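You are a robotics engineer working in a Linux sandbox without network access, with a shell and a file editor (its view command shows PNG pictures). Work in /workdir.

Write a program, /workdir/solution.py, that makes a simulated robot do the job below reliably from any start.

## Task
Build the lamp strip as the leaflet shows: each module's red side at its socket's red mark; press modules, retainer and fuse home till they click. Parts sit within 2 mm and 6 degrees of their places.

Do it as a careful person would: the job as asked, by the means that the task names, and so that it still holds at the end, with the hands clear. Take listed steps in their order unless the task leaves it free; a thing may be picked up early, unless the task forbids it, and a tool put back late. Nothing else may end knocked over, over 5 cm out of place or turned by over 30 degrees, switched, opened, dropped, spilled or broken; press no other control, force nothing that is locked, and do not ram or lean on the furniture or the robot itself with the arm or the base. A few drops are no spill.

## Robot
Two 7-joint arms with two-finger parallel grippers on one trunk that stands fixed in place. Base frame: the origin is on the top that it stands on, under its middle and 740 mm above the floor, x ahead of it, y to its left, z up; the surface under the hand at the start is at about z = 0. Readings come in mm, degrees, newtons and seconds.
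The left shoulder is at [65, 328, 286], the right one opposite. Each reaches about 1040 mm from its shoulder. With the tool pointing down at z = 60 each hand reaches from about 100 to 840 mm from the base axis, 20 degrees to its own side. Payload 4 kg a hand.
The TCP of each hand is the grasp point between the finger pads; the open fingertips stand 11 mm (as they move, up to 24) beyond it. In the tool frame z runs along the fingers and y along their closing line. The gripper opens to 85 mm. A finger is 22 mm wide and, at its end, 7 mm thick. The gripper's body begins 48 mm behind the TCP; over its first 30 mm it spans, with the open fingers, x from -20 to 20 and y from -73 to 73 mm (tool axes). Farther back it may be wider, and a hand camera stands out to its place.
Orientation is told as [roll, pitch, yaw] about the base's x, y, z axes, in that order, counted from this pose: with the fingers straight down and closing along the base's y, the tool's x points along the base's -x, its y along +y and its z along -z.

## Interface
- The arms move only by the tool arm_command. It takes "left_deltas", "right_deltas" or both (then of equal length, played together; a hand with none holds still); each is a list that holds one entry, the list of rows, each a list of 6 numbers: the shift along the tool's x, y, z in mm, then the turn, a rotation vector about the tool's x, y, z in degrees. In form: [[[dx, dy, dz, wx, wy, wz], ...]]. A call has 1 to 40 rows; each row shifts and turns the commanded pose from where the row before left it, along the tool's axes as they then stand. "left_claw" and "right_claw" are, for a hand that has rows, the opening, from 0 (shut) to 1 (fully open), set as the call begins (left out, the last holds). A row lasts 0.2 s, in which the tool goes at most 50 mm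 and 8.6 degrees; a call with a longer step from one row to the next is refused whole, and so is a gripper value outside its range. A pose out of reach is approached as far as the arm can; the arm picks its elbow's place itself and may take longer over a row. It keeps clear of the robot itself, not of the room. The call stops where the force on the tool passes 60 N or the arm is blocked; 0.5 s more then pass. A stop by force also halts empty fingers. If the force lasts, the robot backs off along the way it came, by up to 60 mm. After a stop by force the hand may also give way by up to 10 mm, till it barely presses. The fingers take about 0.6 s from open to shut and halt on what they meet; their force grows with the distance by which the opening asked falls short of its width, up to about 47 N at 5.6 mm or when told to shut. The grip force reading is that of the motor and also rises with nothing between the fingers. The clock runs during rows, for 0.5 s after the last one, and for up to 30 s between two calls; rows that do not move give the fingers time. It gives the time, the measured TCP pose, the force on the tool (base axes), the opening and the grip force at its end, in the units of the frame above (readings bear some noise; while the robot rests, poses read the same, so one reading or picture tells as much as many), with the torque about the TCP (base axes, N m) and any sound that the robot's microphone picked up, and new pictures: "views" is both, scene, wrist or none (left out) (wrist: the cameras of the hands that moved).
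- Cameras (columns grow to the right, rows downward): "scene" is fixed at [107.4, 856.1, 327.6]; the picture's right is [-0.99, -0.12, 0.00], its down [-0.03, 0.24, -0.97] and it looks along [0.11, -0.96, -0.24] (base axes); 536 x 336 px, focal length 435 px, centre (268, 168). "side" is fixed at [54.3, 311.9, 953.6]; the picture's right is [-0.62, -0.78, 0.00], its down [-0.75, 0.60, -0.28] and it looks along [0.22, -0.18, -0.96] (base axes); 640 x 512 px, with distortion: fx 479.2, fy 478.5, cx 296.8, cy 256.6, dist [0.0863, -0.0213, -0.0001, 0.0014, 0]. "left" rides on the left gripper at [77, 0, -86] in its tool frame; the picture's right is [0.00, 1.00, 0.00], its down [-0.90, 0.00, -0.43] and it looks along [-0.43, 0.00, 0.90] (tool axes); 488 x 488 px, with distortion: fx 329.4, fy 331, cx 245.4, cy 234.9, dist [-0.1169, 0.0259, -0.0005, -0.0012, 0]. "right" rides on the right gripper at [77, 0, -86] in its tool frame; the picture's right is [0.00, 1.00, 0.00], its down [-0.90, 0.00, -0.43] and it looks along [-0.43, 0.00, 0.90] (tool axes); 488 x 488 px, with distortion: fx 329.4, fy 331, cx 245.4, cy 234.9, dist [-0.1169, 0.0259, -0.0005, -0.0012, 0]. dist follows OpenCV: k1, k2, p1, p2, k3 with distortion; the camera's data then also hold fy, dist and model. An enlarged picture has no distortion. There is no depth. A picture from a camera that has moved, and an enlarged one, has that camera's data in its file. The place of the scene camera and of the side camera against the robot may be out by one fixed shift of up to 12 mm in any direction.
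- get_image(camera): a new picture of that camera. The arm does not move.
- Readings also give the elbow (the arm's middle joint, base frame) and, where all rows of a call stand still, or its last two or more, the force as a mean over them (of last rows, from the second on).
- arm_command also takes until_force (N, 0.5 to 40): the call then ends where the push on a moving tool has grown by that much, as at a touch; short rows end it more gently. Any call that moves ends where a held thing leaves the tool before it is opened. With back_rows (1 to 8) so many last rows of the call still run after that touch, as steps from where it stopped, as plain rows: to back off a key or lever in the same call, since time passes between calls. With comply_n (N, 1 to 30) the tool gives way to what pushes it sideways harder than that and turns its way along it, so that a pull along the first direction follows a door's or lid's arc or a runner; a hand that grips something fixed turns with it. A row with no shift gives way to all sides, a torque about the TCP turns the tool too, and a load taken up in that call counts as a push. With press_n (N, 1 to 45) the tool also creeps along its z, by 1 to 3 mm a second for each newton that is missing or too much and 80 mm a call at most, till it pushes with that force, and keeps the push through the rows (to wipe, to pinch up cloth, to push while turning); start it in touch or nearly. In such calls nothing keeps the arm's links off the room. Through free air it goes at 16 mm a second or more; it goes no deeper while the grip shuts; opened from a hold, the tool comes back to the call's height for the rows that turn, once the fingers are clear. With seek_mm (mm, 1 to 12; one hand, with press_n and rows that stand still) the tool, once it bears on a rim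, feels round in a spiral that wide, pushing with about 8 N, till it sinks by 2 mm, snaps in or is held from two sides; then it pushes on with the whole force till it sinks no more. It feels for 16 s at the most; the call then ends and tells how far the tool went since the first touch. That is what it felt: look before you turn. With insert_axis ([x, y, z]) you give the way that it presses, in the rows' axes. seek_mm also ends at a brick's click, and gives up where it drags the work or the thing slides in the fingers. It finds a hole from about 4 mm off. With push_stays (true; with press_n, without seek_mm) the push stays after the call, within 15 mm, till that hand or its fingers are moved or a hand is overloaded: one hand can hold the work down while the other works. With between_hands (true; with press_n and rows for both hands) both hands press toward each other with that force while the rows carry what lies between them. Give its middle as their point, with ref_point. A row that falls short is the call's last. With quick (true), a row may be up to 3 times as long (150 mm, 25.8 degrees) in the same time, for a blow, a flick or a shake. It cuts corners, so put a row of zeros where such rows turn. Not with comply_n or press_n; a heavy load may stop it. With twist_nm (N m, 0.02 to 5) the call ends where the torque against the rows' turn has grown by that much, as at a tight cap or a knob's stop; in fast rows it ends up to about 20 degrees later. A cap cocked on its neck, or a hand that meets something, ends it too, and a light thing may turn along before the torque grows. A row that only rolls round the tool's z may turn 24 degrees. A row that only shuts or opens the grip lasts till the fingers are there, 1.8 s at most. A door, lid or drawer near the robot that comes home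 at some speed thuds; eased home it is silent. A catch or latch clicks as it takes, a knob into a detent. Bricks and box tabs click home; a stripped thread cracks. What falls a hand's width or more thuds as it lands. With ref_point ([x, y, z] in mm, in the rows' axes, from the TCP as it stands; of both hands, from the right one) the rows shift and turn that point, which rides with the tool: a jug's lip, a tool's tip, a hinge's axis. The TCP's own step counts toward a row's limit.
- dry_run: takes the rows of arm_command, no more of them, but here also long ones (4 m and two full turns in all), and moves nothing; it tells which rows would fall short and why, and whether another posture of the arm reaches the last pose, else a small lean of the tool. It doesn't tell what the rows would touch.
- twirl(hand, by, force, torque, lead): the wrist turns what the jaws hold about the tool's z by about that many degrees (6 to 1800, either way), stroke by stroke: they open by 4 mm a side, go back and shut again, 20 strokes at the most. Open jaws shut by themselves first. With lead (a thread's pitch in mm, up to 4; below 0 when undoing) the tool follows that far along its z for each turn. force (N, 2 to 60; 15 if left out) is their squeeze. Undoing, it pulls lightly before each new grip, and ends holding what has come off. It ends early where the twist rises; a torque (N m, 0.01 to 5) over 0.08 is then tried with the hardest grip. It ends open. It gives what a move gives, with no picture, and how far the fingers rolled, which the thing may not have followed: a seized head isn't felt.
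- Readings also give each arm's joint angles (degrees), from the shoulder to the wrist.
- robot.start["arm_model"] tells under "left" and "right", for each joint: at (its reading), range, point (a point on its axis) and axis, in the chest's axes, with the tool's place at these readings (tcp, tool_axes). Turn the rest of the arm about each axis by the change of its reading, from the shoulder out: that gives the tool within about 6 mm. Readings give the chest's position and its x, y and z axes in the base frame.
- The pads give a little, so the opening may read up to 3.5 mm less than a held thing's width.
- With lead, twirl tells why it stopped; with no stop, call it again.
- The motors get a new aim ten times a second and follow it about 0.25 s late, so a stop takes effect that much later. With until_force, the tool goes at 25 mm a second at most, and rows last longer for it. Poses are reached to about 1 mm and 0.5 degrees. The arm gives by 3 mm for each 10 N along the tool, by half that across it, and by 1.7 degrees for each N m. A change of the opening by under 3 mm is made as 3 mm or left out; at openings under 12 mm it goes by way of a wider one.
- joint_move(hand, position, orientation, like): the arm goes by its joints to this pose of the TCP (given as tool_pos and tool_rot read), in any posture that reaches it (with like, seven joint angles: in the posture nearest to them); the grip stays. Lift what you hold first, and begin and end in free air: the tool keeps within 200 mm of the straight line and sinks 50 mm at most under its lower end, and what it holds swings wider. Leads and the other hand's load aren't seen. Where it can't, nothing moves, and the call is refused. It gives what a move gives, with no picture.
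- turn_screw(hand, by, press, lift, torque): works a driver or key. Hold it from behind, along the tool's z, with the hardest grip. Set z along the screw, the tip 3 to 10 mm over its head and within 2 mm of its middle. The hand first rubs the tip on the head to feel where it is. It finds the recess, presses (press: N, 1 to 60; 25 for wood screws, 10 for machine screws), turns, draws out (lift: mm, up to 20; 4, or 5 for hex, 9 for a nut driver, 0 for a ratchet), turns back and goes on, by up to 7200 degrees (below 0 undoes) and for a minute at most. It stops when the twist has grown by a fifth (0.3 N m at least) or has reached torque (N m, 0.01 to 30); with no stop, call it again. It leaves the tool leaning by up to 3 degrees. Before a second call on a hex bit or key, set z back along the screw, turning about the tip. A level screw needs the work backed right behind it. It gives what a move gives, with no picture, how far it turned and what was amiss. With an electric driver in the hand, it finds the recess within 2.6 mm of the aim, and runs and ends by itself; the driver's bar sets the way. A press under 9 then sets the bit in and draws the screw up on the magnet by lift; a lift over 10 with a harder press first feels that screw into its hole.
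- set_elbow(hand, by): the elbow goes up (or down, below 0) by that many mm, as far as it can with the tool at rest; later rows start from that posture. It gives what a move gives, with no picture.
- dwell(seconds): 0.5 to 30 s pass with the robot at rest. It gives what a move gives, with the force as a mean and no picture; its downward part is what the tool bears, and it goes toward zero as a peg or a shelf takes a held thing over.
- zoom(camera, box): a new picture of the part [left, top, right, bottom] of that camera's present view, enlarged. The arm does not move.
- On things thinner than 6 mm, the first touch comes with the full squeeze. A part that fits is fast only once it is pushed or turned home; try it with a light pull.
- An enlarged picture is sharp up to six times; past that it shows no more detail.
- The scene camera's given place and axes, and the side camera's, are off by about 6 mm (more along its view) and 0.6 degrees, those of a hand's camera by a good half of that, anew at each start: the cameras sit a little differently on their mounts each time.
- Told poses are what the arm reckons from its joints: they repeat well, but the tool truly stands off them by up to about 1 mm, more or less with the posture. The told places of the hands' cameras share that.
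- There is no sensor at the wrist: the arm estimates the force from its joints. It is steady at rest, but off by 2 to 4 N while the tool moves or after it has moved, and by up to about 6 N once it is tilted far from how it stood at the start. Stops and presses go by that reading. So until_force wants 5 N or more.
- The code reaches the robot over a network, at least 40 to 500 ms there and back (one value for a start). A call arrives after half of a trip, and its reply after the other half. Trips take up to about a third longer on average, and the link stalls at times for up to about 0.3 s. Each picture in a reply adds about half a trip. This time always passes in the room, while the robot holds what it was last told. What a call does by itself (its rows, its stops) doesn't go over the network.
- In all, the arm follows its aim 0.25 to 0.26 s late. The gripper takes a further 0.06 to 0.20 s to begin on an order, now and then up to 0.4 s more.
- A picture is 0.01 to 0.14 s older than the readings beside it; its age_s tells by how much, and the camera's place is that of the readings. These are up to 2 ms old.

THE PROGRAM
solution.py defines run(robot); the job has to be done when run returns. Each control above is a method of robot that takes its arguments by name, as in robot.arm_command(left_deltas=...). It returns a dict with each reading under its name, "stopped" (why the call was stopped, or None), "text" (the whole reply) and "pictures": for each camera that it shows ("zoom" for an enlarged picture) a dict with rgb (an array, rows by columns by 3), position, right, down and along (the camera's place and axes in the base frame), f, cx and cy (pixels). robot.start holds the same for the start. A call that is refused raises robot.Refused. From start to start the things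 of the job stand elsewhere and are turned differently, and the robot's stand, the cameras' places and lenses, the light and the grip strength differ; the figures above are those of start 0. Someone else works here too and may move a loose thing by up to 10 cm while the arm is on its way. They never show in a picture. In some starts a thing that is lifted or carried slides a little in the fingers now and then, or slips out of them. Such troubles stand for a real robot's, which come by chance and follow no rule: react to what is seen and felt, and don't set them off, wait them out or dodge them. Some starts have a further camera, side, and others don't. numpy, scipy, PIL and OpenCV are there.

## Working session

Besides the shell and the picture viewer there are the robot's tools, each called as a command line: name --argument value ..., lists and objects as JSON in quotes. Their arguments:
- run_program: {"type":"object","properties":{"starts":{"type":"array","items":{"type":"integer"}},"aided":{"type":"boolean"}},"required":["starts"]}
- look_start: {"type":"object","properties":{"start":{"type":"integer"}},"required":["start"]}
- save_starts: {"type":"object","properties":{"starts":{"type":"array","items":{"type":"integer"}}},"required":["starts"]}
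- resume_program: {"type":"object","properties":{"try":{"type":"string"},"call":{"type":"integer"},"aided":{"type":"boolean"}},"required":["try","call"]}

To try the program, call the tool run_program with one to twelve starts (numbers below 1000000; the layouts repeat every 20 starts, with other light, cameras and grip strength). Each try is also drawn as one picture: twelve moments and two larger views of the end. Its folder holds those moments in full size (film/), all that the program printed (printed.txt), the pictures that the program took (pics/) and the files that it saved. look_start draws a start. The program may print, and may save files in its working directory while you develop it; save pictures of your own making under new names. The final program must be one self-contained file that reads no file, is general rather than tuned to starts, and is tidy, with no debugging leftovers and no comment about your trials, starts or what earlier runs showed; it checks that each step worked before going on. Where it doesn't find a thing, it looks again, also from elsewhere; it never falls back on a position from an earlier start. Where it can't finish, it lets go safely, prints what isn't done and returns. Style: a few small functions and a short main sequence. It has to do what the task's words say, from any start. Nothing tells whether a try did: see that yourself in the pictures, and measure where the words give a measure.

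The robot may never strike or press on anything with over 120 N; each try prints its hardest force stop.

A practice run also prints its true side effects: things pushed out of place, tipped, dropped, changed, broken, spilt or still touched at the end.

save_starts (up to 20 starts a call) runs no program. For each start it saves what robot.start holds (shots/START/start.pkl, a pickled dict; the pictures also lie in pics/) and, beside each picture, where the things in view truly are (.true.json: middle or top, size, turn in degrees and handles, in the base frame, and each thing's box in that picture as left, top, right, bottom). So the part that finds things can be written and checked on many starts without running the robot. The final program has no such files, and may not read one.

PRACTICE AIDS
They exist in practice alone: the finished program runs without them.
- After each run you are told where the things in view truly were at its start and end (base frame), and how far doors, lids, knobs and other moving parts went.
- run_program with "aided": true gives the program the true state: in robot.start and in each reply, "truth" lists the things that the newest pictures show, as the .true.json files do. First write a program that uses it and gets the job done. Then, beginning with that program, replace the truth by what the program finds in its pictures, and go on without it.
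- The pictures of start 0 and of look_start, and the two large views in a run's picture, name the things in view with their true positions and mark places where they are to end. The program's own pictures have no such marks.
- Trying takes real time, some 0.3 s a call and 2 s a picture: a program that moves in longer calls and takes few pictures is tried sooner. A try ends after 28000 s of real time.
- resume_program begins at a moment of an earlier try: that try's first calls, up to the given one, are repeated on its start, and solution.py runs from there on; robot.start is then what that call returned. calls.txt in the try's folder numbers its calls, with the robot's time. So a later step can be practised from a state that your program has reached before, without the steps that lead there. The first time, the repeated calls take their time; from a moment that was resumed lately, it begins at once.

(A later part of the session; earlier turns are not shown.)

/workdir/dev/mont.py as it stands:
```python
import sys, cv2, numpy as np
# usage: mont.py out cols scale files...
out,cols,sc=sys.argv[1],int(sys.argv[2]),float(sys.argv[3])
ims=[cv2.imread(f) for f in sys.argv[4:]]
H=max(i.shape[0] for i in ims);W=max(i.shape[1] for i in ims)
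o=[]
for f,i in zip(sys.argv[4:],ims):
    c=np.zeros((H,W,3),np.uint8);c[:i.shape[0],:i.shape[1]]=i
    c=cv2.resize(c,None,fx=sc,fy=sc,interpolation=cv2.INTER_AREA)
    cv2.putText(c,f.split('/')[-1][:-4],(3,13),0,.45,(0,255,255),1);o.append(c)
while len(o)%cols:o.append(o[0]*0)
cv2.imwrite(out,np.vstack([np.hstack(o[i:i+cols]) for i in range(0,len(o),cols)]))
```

```bash
cd /workdir; F=($(ls runs/006_start0/pics/*zoom.png)); python3 dev/mont.py /tmp/a.png 4 .85 ${F[@]:0:12}  ${F[@]:14:2} ${F[@]:16:2}
```

```text
(no output)
```

View /tmp/a.png

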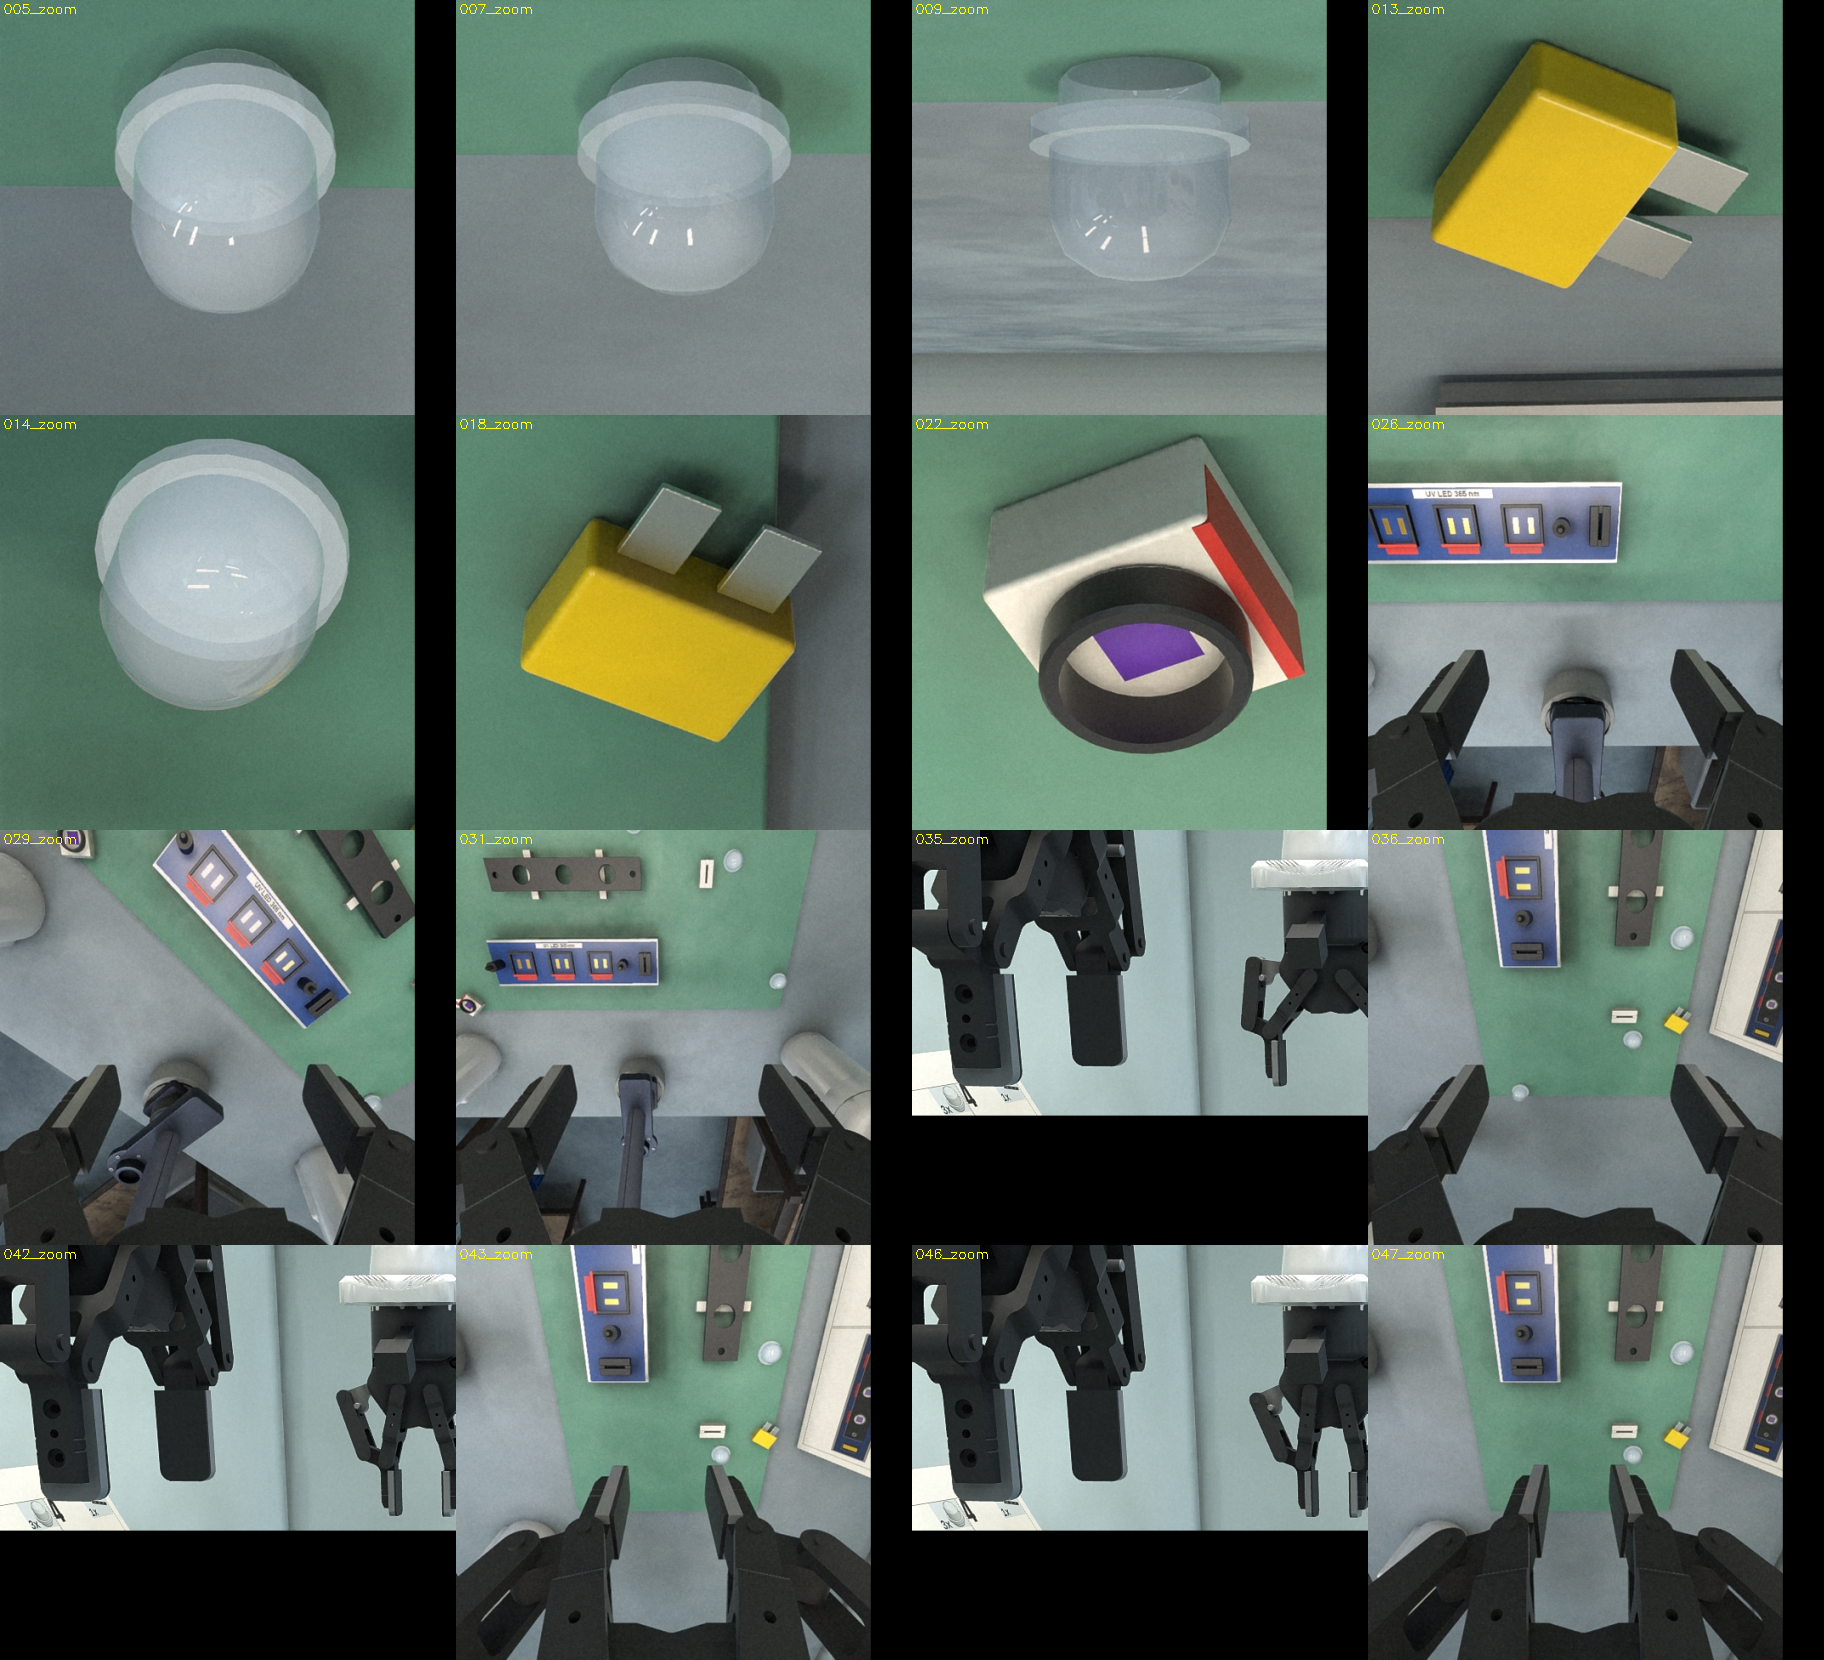

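```bash
cd /workdir
cat > dev/p1_arm.py <<'E'
"""Builds the lamp strip: three modules, three lenses, the retainer, the fuse.

Lengths are in mm, angles in degrees; a pose is a 4 x 4 matrix in the base frame.
"""
import itertools

import cv2
import numpy as np
from numpy.linalg import inv, norm
from scipy import ndimage
from scipy.optimize import least_squares
from scipy.spatial.transform import Rotation


class Trouble(Exception):
    """A step did not work out."""


# ---------------------------------------------------------------- poses

def frame(shift=(0, 0, 0), turn=(0, 0, 0)):
    pose = np.eye(4)
    pose[:3, :3] = Rotation.from_rotvec(turn, degrees=True).as_matrix()
    pose[:3, 3] = shift
    return pose


def level(x, y, z, yaw=0):
    return frame((x, y, z), (0, 0, yaw))


def raised(pose, by):
    return level(0, 0, by) @ pose


def apply(pose, points):
    return np.asarray(points, float) @ pose[:3, :3].T + pose[:3, 3]


def turn_of(pose):
    return Rotation.from_matrix(pose[:3, :3]).as_rotvec(degrees=True)


def heading(vector):
    return np.degrees(np.arctan2(vector[1], vector[0]))


def wrap(angle):
    return (angle + 180) % 360 - 180


def pointing_down(position, yaw, lean=0):
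    """Tool pose with its camera side toward yaw; lean swings the fingertips toward that side."""
    return level(*position, yaw) @ frame(turn=(0, -lean, 0)) @ frame(turn=(180, 0, 0))


def rows_between(start, goal, step, turn_step):
    """Rows that take the tool straight from start to goal."""
    change = inv(start) @ goal
    shift, turn = change[:3, 3], turn_of(change)
    count = int(np.ceil(max(norm(shift) / step, norm(turn) / turn_step, 1e-3)))
    return [np.r_[apply(frame(turn=-turn * i / count), shift), turn].__truediv__(count).tolist()
            for i in range(count)]


# ---------------------------------------------------------------- arms

UPPER_ARM, FOREARM, WRIST_TO_TCP = 420.8, 314.4, 309.5
TOOL_TO_CAMERA = frame((77, 0, -86), (0, -25.5, 0)) @ level(0, 0, 0, 90)
PICTURE = 488
TRAVEL_Z = 135
STILL = [0.0] * 6


class View:
    """An enlarged picture of a hand camera, with the poses of camera and tool."""

    def __init__(self, picture, mount):
        self.rgb = picture['rgb'].astype(np.float32)
        self.told = frame(picture['position'])
        axes = np.c_[picture['right'], picture['down'], picture['along']]
        self.told[:3, :3] = Rotation.from_matrix(axes).as_matrix()
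        self.tool = self.told @ inv(TOOL_TO_CAMERA)
        self.camera = self.told @ mount
        self.focal = picture['f']
        self.centre = np.array([picture['cx'], picture['cy']]) - 0.5

    def project(self, points):
        seen = apply(inv(self.camera), points)
        return seen[..., :2] / np.maximum(seen[..., 2:], 1) * self.focal + self.centre

    def colours(self, pixels):
        """Colours at these pixels; NaN outside the picture."""
        where = [pixels[..., 1], pixels[..., 0]]
        return np.stack([ndimage.map_coordinates(self.rgb[..., i], where, order=1, cval=np.nan)
                         for i in range(3)], axis=-1)


class Hand:
    def __init__(self, robot, side):
        self.robot, self.side, self.reply = robot, side, robot.start
        base = robot.start['arm_model'][side]['point'][0]
        self.shoulder = np.add([base[0], base[1], 0], robot.start['chest position'])
        self.outward = 1 if side == 'left' else -1
        self.mount = np.eye(4)

    def reading(self, name):
        return self.reply[f'{self.side}_{name}']

    @property
    def pose(self):
        pose = frame(self.reading('tool_pos'))
        pose[:3, :3] = Rotation.from_euler('xyz', self.reading('tool_rot'), degrees=True).as_matrix()
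        return pose @ frame(turn=(0, 180, 0))

    def joints(self, pose):
        """Joint angles for a pose with the elbow straight up, or None out of reach."""
        reach = pose[:3, 3] - WRIST_TO_TCP * pose[:3, 2] - self.shoulder
        far = norm(reach)
        if not 252 < far < 722:
            return None
        elbow = np.arccos((far ** 2 - UPPER_ARM ** 2 - FOREARM ** 2) / (2 * UPPER_ARM * FOREARM))
        lift = np.arccos(reach[2] / far) - np.arcsin(FOREARM * np.sin(elbow) / far)
        forearm = Rotation.from_euler('ZY', [np.radians(heading(reach)), lift + elbow]).as_matrix()
        wrist = Rotation.from_matrix(forearm.T @ pose[:3, :3] * [-1, -1, 1])
        twist, bend, roll = wrist.as_euler('ZYZ', degrees=True)
        if abs(twist) > 90:
            twist, bend, roll = wrap(twist + 180), -bend, wrap(roll + 180)
        sign = self.outward
        return [-sign * heading(reach), np.degrees(lift), 0, np.degrees(elbow), sign * twist, bend, sign * roll]

    def bearing(self, position):
        return heading(position[:2] - self.shoulder[:2])

    def roll(self, pose):
        """How far the camera side is turned from pointing away from the shoulder."""
        return wrap(heading(pose[:3, 1]) + 90 - self.bearing(pose[:3, 3]))

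    def route(self, start, goal):
        """Poses from start to goal, over the things on the table and clear of the wrist's stop."""
        ends = [raised(pose, max(0, TRAVEL_Z - pose[2, 3])) for pose in (start, goal)]
        rolls = [self.roll(pose) for pose in ends]
        between = []
        if norm(ends[0][:3, 3] - ends[1][:3, 3]) > 150 or abs(rolls[0] - rolls[1]) > 90:
            for share in (1 / 3, 2 / 3):
                position = ends[0][:3, 3] * (1 - share) + ends[1][:3, 3] * share
                out = position[:2] - self.shoulder[:2]
                position[:2] += out * (np.clip(norm(out), 290, 660) / norm(out) - 1)
                yaw = self.bearing(position) + rolls[0] * (1 - share) + rolls[1] * share
                between.append(pointing_down(position, yaw))
        return [ends[0], *between, ends[1], goal]

    def rows(self, poses, step=35, turn_step=8):
        poses = [self.pose, *poses]
        return [row for a, b in zip(poses, poses[1:]) if not np.allclose(a, b, atol=1e-4)
                for row in rows_between(a, b, step, turn_step)]

    def can_follow(self, poses):
        rows = self.rows(poses, 300, 90)
        try:
            return 'fall short' not in self.robot.dry_run(**{f'{self.side}_deltas': [rows]})['text']
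        except self.robot.Refused:
            return False

    def command(self, rows, gap=None, **options):
        if gap is not None:
            options[f'{self.side}_claw'] = float(np.clip(gap / 85, 0, 1))
        self.reply = self.robot.arm_command(**{f'{self.side}_deltas': [rows]}, **options)
        return self.reply

    def move(self, *poses, step=35, **options):
        """Goes through the poses; says whether it came to the last one unhindered."""
        rows = self.rows(poses, step) or [STILL]
        for first in range(0, len(rows), 40):
            if self.command(rows[first:first + 40], **options)['stopped']:
                return False
        miss = inv(poses[-1]) @ self.pose
        return norm(miss[:3, 3]) < 5 and norm(turn_of(miss)) < 3

    def travel(self, goal, **options):
        if not self.move(*self.route(self.pose, goal), **options):
            raise Trouble(f'the {self.side} hand did not arrive ({self.reply["stopped"]})')

    def park(self):
        place = self.shoulder + [230, 300 * self.outward, 0]
        self.travel(pointing_down((*place[:2], 230), self.bearing(place)))

    def unfold(self):
        """Goes high up and there into the posture with the elbow straight up."""
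        high = raised(self.pose, 380 - self.pose[2, 3])
        self.move(high)
        place = self.shoulder + [380, 0, 0]
        goal = pointing_down((*place[:2], 380), np.sign(self.roll(high)) * 90)
        angles = Rotation.from_matrix((goal @ frame(turn=(0, 180, 0)))[:3, :3]).as_euler('xyz', degrees=True)
        self.reply = self.robot.joint_move(hand=self.side, position=goal[:3, 3].tolist(),
                                           orientation=angles.tolist(), like=[float(a) for a in self.joints(goal)])

    def zoom(self, box=(0, 0, PICTURE, PICTURE)):
        reply = self.robot.zoom(camera=self.side, box=[int(edge) for edge in box])
        return View(reply['pictures']['zoom'], self.mount)

    def look(self, point, radius):
        """A picture of what lies within radius of a point."""
        lens = self.robot.start['pictures'][self.side]
        seen = apply(inv(self.pose @ TOOL_TO_CAMERA @ self.mount), point)
        slope = seen[:2] / seen[2]
        pixel = lens['f'] * slope * (1 + lens['dist'][0] * slope @ slope) + [lens['cx'], lens['cy']]
        half = np.clip(lens['f'] * radius / seen[2], PICTURE / 12, PICTURE / 2)
        pixel = np.clip(pixel, half, PICTURE - half)
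        return self.zoom([*(pixel - half), *(pixel + half)])

E
cat dev/p1_arm.py > solution.py; cat >> solution.py <<'E'
import pickle
def run(robot):
    hands={s:Hand(robot,s) for s in('left','right')}
    truth={}
    def tr(r):
        for t in r.get('truth',[]): truth[(t['name'],tuple(t.get('centre',[])))]=t
    tr(robot.start)
    out=[]
    def keep(h,v,tag):
        v.rgb=v.rgb.astype(np.uint8); out.append(dict(v.__dict__,hand=h.side,tag=tag,pose=h.pose)); print(tag,h.side,h.reading('joint angles'),np.round(h.joints(h.pose) or 0),h.reply['clock'])
    for h in hands.values():
        print(h.reading('joint angles')); h.unfold(); print(h.reading('joint angles'),h.reply['clock']); h.park(); print(h.reading('joint angles'))
    sink=[t for t in truth.values() if 'sink' in t['name']][0]
    S=level(*sink['centre'][:2],37.6,sink['yaw'])
    for side,y in(('left',-20),('right',80)):
        h=hands[side]
        h.travel(pointing_down((290,y,330),-90*h.outward,25.5))
        keep(h,h.zoom(),'wide'); keep(h,h.zoom((0,0,270,270)),'tile'); keep(h,h.zoom((218,0,488,270)),'tile')
        for roll,lean,z in((0,25,150),(-90,0,170),(90,0,130)):
            c=S[:3,3]; yaw=h.bearing(c)+roll
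            P=pointing_down((c[0],c[1],z),yaw,lean)
            if h.joints(P) is None or norm((P[:3,3]-WRIST_TO_TCP*P[:3,2]-h.shoulder)[:2])<260: P=pointing_down((c[0],c[1],z),yaw,-10 if roll==0 else 0)
            try: h.travel(P)
            except Trouble as e: print(e)
            keep(h,h.zoom(),'calw'); keep(h,h.look(c,100),'calz')
        h.park()
    pickle.dump((out,list(truth.values())),open('survey.pkl','wb'))
E
python3 - <<'E'
exec(open('/workdir/dev/p1_arm.py').read())
print(TOOL_TO_CAMERA.round(3)); print(pointing_down((0,0,0),0,20).round(2))
E
```

```text
[[  0.     -0.903  -0.431  77.   ]
 [  1.      0.      0.      0.   ]
 [  0.     -0.431   0.903 -86.   ]
 [  0.      0.      0.      1.   ]]
[[ 0.94 -0.    0.34  0.  ]
 [ 0.   -1.   -0.    0.  ]
 [ 0.34  0.   -0.94  0.  ]
 [ 0.    0.    0.    1.  ]]
```

run_program --starts '[0,5]' --aided true

```text
start 0: the program ran to its end; ended at 84 s after 34 calls; force stops 0; side effects: none; picture: runs/007_start0/film.png
truly, at the start (base frame, mm): finned heat sink middle [245.0, 90.0, 40.0], turned -90.0 degrees; frosted lens middle [209.0, -243.0, 19.0], turned 52.0 degrees; frosted lens middle [381.0, -147.0, 19.0], turned 8.0 degrees; frosted lens middle [426.0, -9.0, 19.0], turned -58.0 degrees; white lamp module middle [170.0, 295.0, 16.0], turned 132.0 degrees; white lamp module middle [288.0, 364.0, 16.0], turned 86.0 degrees; white lamp module middle [385.0, 285.0, 16.0], turned -154.0 degrees; black lens retainer middle [365.0, 90.0, 22.0], turned -90.0 degrees; yellow blade fuse middle [443.0, -118.0, 11.0], turned 47.0 degrees; lamp strip leaflet middle [586.0, 71.0, 133.0], turned -89.0 degrees; lamp strip kit board middle [305.0, 90.0, 10.0], turned -90.0 degrees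; beige work t-shirt middle [325.0, 686.0, 41.0], its own corners (two of the hem, then the upper outer ends) [[189.0, 730.0, 2.0], [325.0, 705.0, 1.0], [239.0, 609.0, 3.0], [255.0, 765.0, 1.0]], the middle of its top edge [464.0, 677.0, 9.0], 13% lying open
truly, at the end (base frame, mm): finned heat sink middle [245.0, 90.0, 40.0], turned -90.0 degrees; frosted lens middle [209.0, -243.0, 19.0], turned 52.0 degrees; frosted lens middle [381.0, -147.0, 19.0], turned 8.0 degrees; frosted lens middle [426.0, -9.0, 19.0], turned -58.0 degrees; white lamp module middle [170.0, 295.0, 16.0], turned 132.0 degrees; white lamp module middle [288.0, 364.0, 16.0], turned 86.0 degrees; white lamp module middle [385.0, 285.0, 16.0], turned -154.0 degrees; black lens retainer middle [365.0, 90.0, 22.0], turned -90.0 degrees; yellow blade fuse middle [443.0, -118.0, 11.0], turned 47.0 degrees; beige work t-shirt middle [325.0, 686.0, 41.0], its own corners (two of the hem, then the upper outer ends) [[189.0, 730.0, 2.0], [325.0, 705.0, 1.0], [239.0, 609.0, 3.0], [255.0, 765.0, 1.0]], the middle of its top edge [464.0, 677.0, 9.0], 13% lying open
[114.3, -40.3, 75.4, 99.7, 38.8, 91.8, 138.2]
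[2.2, 8.8, 3.0, 83.4, -0.6, 87.7, -89.0] 13.8
[-36.2, 14.4, 20.6, 105.5, -5.4, 61.2, 6.2]
[40.2, 18.5, -4.8, 85.8, 1.6, 75.8, 134.9]
[2.2, 8.7, 3.0, 83.4, -0.5, 87.7, 90.7] 22.1
[-27.1, 15.4, 32.3, 105.9, -9.1, 61.4, 10.3]
wide left [16.5, 3.6, -28.3, 104.7, -19.8, 55.5, 54.7] [ 43.   2.   0. 105. -22.  56.  57.] 31.8
tile left [16.5, 3.6, -28.3, 104.7, -19.8, 55.5, 54.7] [ 43.   2.   0. 105. -22.  56.  57.] 31.8
tile left [16.5, 3.6, -28.3, 104.7, -19.8, 55.5, 54.7] [ 43.   2.   0. 105. -22.  56.  57.] 31.8
calw left [35.4, 21.2, -21.5, 116.5, 8.5, 54.0, -9.9] [ 52.  19.   0. 117.  -0.  53.  -0.] 36.3
calz left [35.4, 21.2, -21.5, 116.5, 8.5, 54.0, -9.9] [ 52.  19.   0. 117.  -0.  53.  -0.] 36.3
calw left [15.7, 15.7, -44.2, 122.4, 15.3, 47.3, 73.2] [ 53.  11.   0. 124.   1.  46.  89.] 40.7
calz left [15.7, 15.7, -44.2, 122.4, 15.3, 47.3, 73.2] [ 53.  11.   0. 124.   1.  46.  89.] 40.7
calw left [49.3, 15.9, -2.7, 127.4, 0.3, 36.5, -90.0] [ 52.  16.   0. 128.  -1.  36. -89.] 47.7
calz left [49.3, 15.9, -2.7, 127.4, 0.3, 36.5, -90.0] [ 52.  16.   0. 128.  -1.  36. -89.] 47.7
wide right [29.7, 9.7, -24.4, 98.0, -13.6, 53.5, 43.2] [ 50.   8.   0.  99. -19.  55.  48.] 59.7
tile right [29.7, 9.7, -24.4, 98.0, -13.6, 53.5, 43.2] [ 50.   8.   0.  99. -19.  55.  48.] 59.7
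tile right [29.7, 9.7, -24.4, 98.0, -13.6, 53.5, 43.2] [ 50.   8.   0.  99. -19.  55.  48.] 59.7
calw right [58.4, 20.1, -9.2, 123.8, 15.2, 11.5, -14.4] [ 66.  20.   0. 124.  -1.  11.   2.] 64.3
calz right [58.4, 20.1, -9.2, 123.8, 15.2, 11.5, -14.4] [ 66.  20.   0. 124.  -1.  11.   2.] 64.3
calw right [73.3, 28.0, 10.7, 96.4, -6.0, 55.9, -84.9] [ 66.  28.   0.  96.   0.  56. -90.] 68.9
calz right [73.3, 28.0, 10.7, 96.4, -6.0, 55.9, -84.9] [ 66.  28.   0.  96.   0.  56. -90.] 68.9
calw right [42.8, 37.1, -36.4, 98.3, 26.6, 53.5, 66.6] [66. 32.  0. 99.  0. 49. 90.] 76.0
calz right [42.8, 37.1, -36.4, 98.3, 26.6, 53.5, 66.6] [66. 32.  0. 99.  0. 49. 90.] 76.0

start 5: the program ran to its end; ended at 71 s after 34 calls; force stops 0; side effects: none; picture: runs/007_start5/film.png
truly, at the start (base frame, mm): finned heat sink middle [315.0, 41.0, 40.0], turned 81.0 degrees; frosted lens middle [194.0, -35.0, 13.0], turned 129.0 degrees; frosted lens middle [328.0, -203.0, 19.0], turned 29.0 degrees; frosted lens middle [477.0, -16.0, 19.0], turned 93.0 degrees; white lamp module middle [196.0, 184.0, 14.0], turned 81.0 degrees; white lamp module middle [291.0, 326.0, 16.0], turned -167.0 degrees; white lamp module middle [343.0, 214.0, 16.0], turned -141.0 degrees; black lens retainer middle [415.0, 40.0, 22.0], turned -90.0 degrees; yellow blade fuse middle [479.0, -125.0, 11.0], turned 140.0 degrees; lamp strip kit board middle [355.0, 40.0, 10.0], turned -90.0 degrees; lamp strip leaflet middle [631.0, 109.0, 133.0], turned -92.0 degrees
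truly, at the end (base frame, mm): finned heat sink middle [315.0, 41.0, 40.0], turned 81.0 degrees; frosted lens middle [194.0, -35.0, 13.0], turned 129.0 degrees; frosted lens middle [328.0, -203.0, 19.0], turned 29.0 degrees; frosted lens middle [477.0, -16.0, 19.0], turned 93.0 degrees; white lamp module middle [196.0, 184.0, 14.0], turned 81.0 degrees; white lamp module middle [291.0, 326.0, 16.0], turned -167.0 degrees; white lamp module middle [343.0, 214.0, 16.0], turned -141.0 degrees; black lens retainer middle [415.0, 40.0, 22.0], turned -90.0 degrees; yellow blade fuse middle [479.0, -125.0, 11.0], turned 140.0 degrees; beige work t-shirt middle [375.0, 636.0, 41.0], its own corners (two of the hem, then the upper outer ends) [[239.0, 680.0, 2.0], [375.0, 655.0, 1.0], [289.0, 559.0, 3.0], [305.0, 715.0, 1.0]], the middle of its top edge [515.0, 627.0, 9.0], 13% lying open
[127.5, -29.7, 78.0, 93.1, 29.0, 93.1, 130.4]
[0.9, 8.8, 1.5, 83.4, -0.3, 87.6, 90.8] 7.4
[-26.3, 15.3, 33.4, 105.8, -9.2, 61.9, 10.6]
[0.1, 21.7, -39.9, 84.5, 13.9, 79.0, 139.3]
[-0.9, 9.2, -0.6, 82.9, -0.1, 88.0, 90.2] 16.6
[-27.9, 15.0, 31.4, 105.8, -9.1, 61.4, 10.1]
wide left [26.6, 3.1, -17.6, 105.3, -20.4, 55.1, 55.3] [ 44.   2.   0. 106. -22.  55.  56.] 26.2
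tile left [26.6, 3.1, -17.6, 105.3, -20.4, 55.1, 55.3] [ 44.   2.   0. 106. -22.  55.  56.] 26.2
tile left [26.6, 3.1, -17.6, 105.3, -20.4, 55.1, 55.3] [ 44.   2.   0. 106. -22.  55.  56.] 26.2
calw left [42.8, 28.5, -7.5, 101.7, 3.4, 60.1, -3.3] [ 48.  28.   0. 102.  -0.  60.   0.] 29.7
calz left [42.8, 28.5, -7.5, 101.7, 3.4, 60.1, -3.3] [ 48.  28.   0. 102.  -0.  60.   0.] 29.7
calw left [24.9, 23.4, -31.6, 109.1, 15.5, 51.6, 74.4] [ 49.  20.   0. 110.   0.  50.  90.] 33.3
calz left [24.9, 23.4, -31.6, 109.1, 15.5, 51.6, 74.4] [ 49.  20.   0. 110.   0.  50.  90.] 33.3
calw left [59.1, 24.4, 14.4, 113.3, -8.6, 43.6, -81.1] [ 49.  24.   0. 113.  -0.  43. -90.] 39.6
calz left [59.1, 24.4, 14.4, 113.3, -8.6, 43.6, -81.1] [ 49.  24.   0. 113.  -0.  43. -90.] 39.6
wide right [28.8, 9.9, -25.4, 98.5, -13.6, 53.0, 43.5] [ 51.   8.   0.  99. -20.  54.  49.] 50.1
tile right [28.8, 9.9, -25.4, 98.5, -13.6, 53.0, 43.5] [ 51.   8.   0.  99. -20.  54.  49.] 50.1
tile right [28.8, 9.9, -25.4, 98.5, -13.6, 53.0, 43.5] [ 51.   8.   0.  99. -20.  54.  49.] 50.1
calw right [50.0, 18.8, -6.4, 125.3, 10.6, 11.1, -10.3] [ 55.  18.   0. 125.  -1.  11.   0.] 53.8
calz right [50.0, 18.8, -6.4, 125.3, 10.6, 11.1, -10.3] [ 55.  18.   0. 125.  -1.  11.   0.] 53.8
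calw right [69.5, 27.9, 20.3, 98.2, -11.0, 55.9, -79.4] [ 56.  27.   0.  98.   0.  55. -90.] 57.4
calz right [69.5, 27.9, 20.3, 98.2, -11.0, 55.9, -79.4] [ 56.  27.   0.  98.   0.  55. -90.] 57.4
calw right [37.6, 33.8, -26.5, 100.3, 18.8, 50.1, 73.1] [ 55.  31.   0. 101.  -0.  48.  90.] 63.7
calz right [37.6, 33.8, -26.5, 100.3, 18.8, 50.1, 73.1] [ 55.  31.   0. 101.  -0.  48.  90.] 63.7
```

```bash
cd /workdir; F=($(ls runs/007_start5/pics/*zoom.png)); python3 dev/mont.py /tmp/a.png 3 1 ${F[@]:0:3}  ${F[@]:9:3} ${F[@]:12:2} ${F[@]:16:1}
```

```text
(no output)
```

View /tmp/a.png

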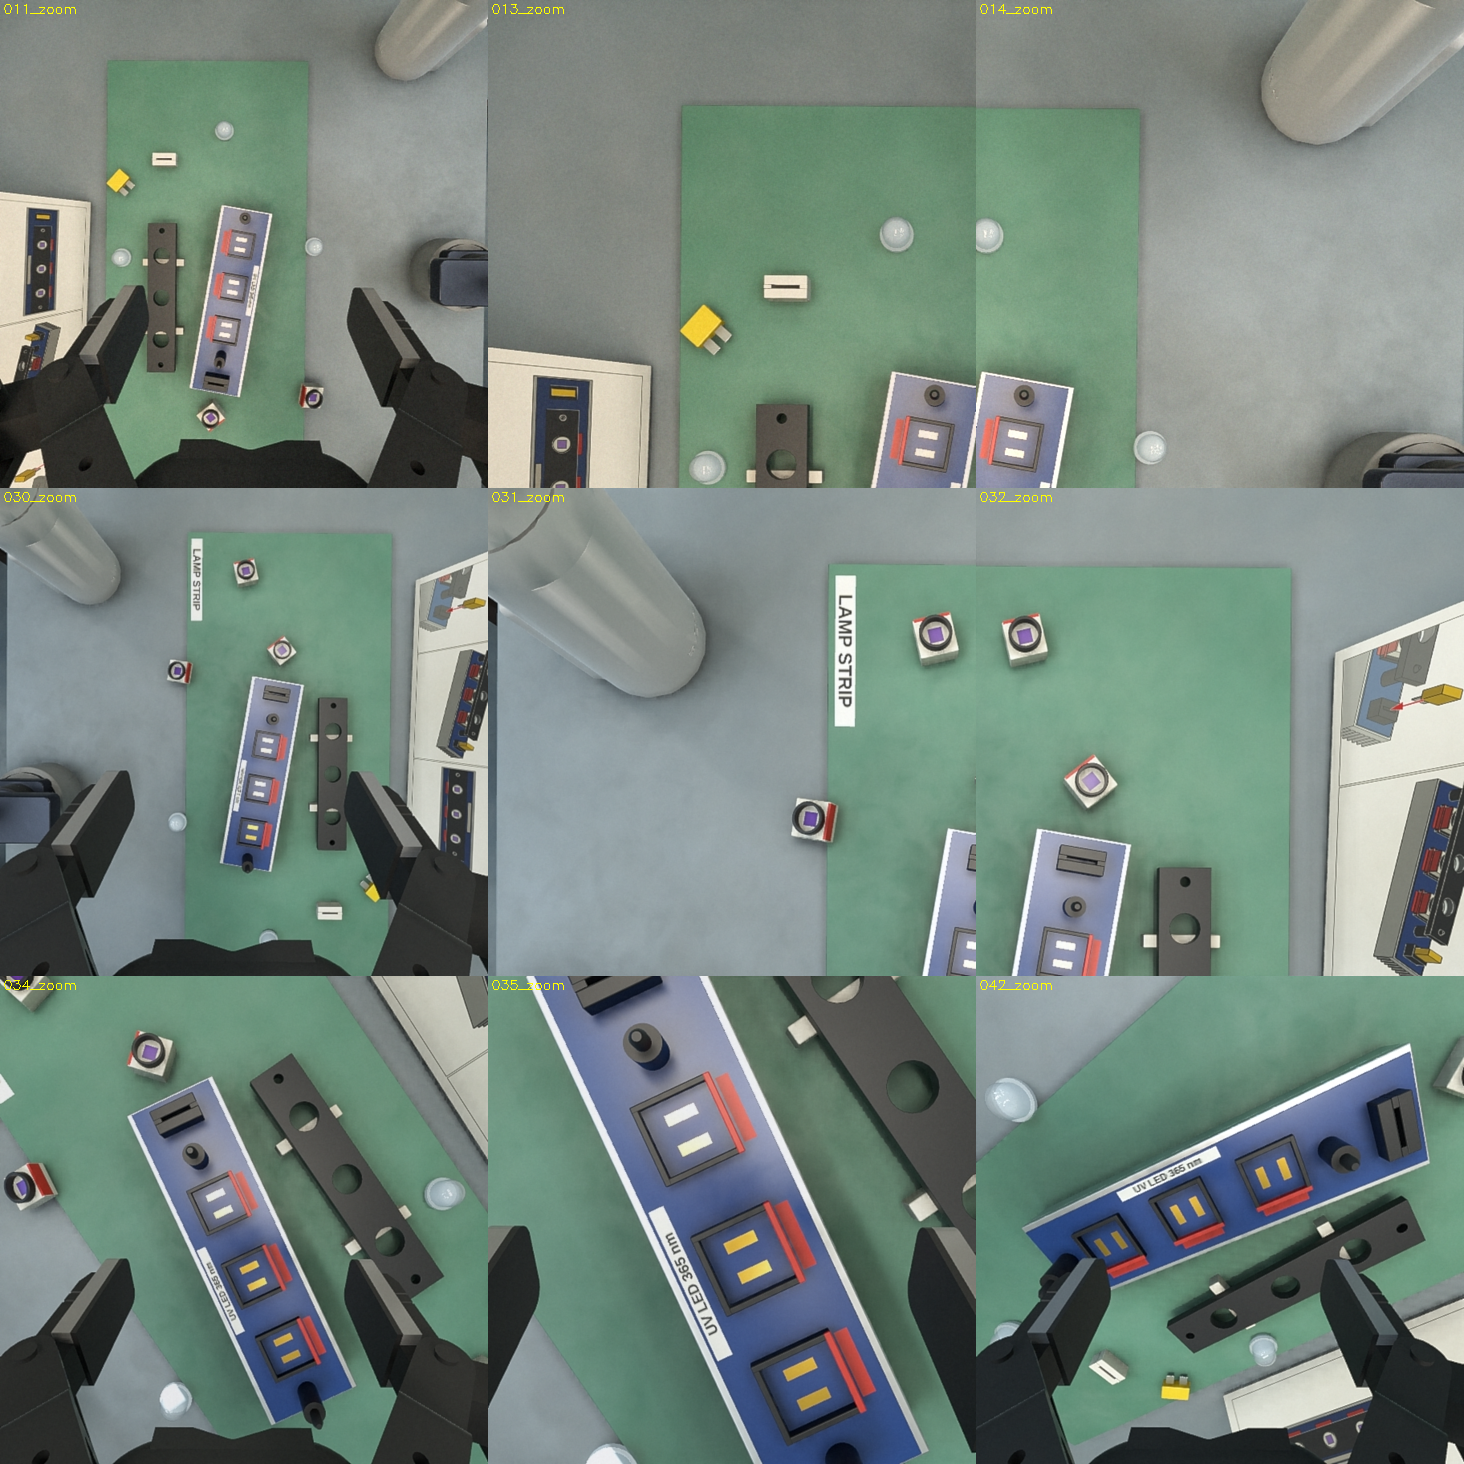

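```bash
cd /workdir; cat dev/p1_arm.py > solution.py; cat >> solution.py <<'E'
import pickle
def run(robot):
    hands={s:Hand(robot,s) for s in('left','right')}
    truth={}
    def tr(r):
        for t in r.get('truth',[]): truth[(t['name'],tuple(t.get('centre',[])))]=t
    tr(robot.start)
    out=[]
    def keep(h,v,tag,t=None):
        v.rgb=v.rgb.astype(np.uint8); out.append(dict(v.__dict__,hand=h.side,tag=tag,pose=h.pose,thing=t))
    for h in hands.values():
        h.unfold(); h.park()
    sink=[t for t in truth.values() if 'sink' in t['name']][0]
    S=level(*sink['centre'][:2],37.6,sink['yaw'])
    todo=[t for t in truth.values() if any(k in t['name'] for k in('module','frosted','fuse','retainer'))]
    rng=np.random.default_rng(int(abs(S[1,3])))
    for side,y in(('left',-30),('right',110)):
        h=hands[side]
        h.travel(pointing_down((290,y,330),-90*h.outward,25.5))
        keep(h,h.zoom(),'wide')
        for roll,lean,z in((0,25,170),(-90,0,170),(90,0,150)):
            c=S[:3,3]; yaw=h.bearing(c)+roll
            P=pointing_down((c[0],c[1],z),yaw,lean)
            if h.joints(P) is None or norm((P[:3,3]-WRIST_TO_TCP*P[:3,2]-h.shoulder)[:2])<260: P=pointing_down((c[0],c[1],z),yaw,-15 if roll==0 else 0)
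            try: h.travel(P)
            except Trouble as e: print(e)
            keep(h,h.zoom(),'calw'); keep(h,h.look(c,100),'calz')
        for t in list(todo):
            c=np.array(t['centre']); r=norm(c[:2]-h.shoulder[:2])
            if r<230 or r>690 or (side=='left' and c[1]<100 and 'fuse' not in t['name']): continue
            P=pointing_down((c[0],c[1],TRAVEL_Z),h.bearing(c)+rng.uniform(-130,130))
            if not h.can_follow(h.route(h.pose,P)): print('no',side,c); continue
            try: h.travel(P)
            except Trouble as e: print(e,c); continue
            keep(h,h.zoom(),'overw',t); keep(h,h.look(c,125 if 'retainer' in t['name'] else 40),'overz',t); todo.remove(t)
        h.park()
    pickle.dump((out,list(truth.values())),open('survey.pkl','wb'))
E
```

```text
(no output)
```

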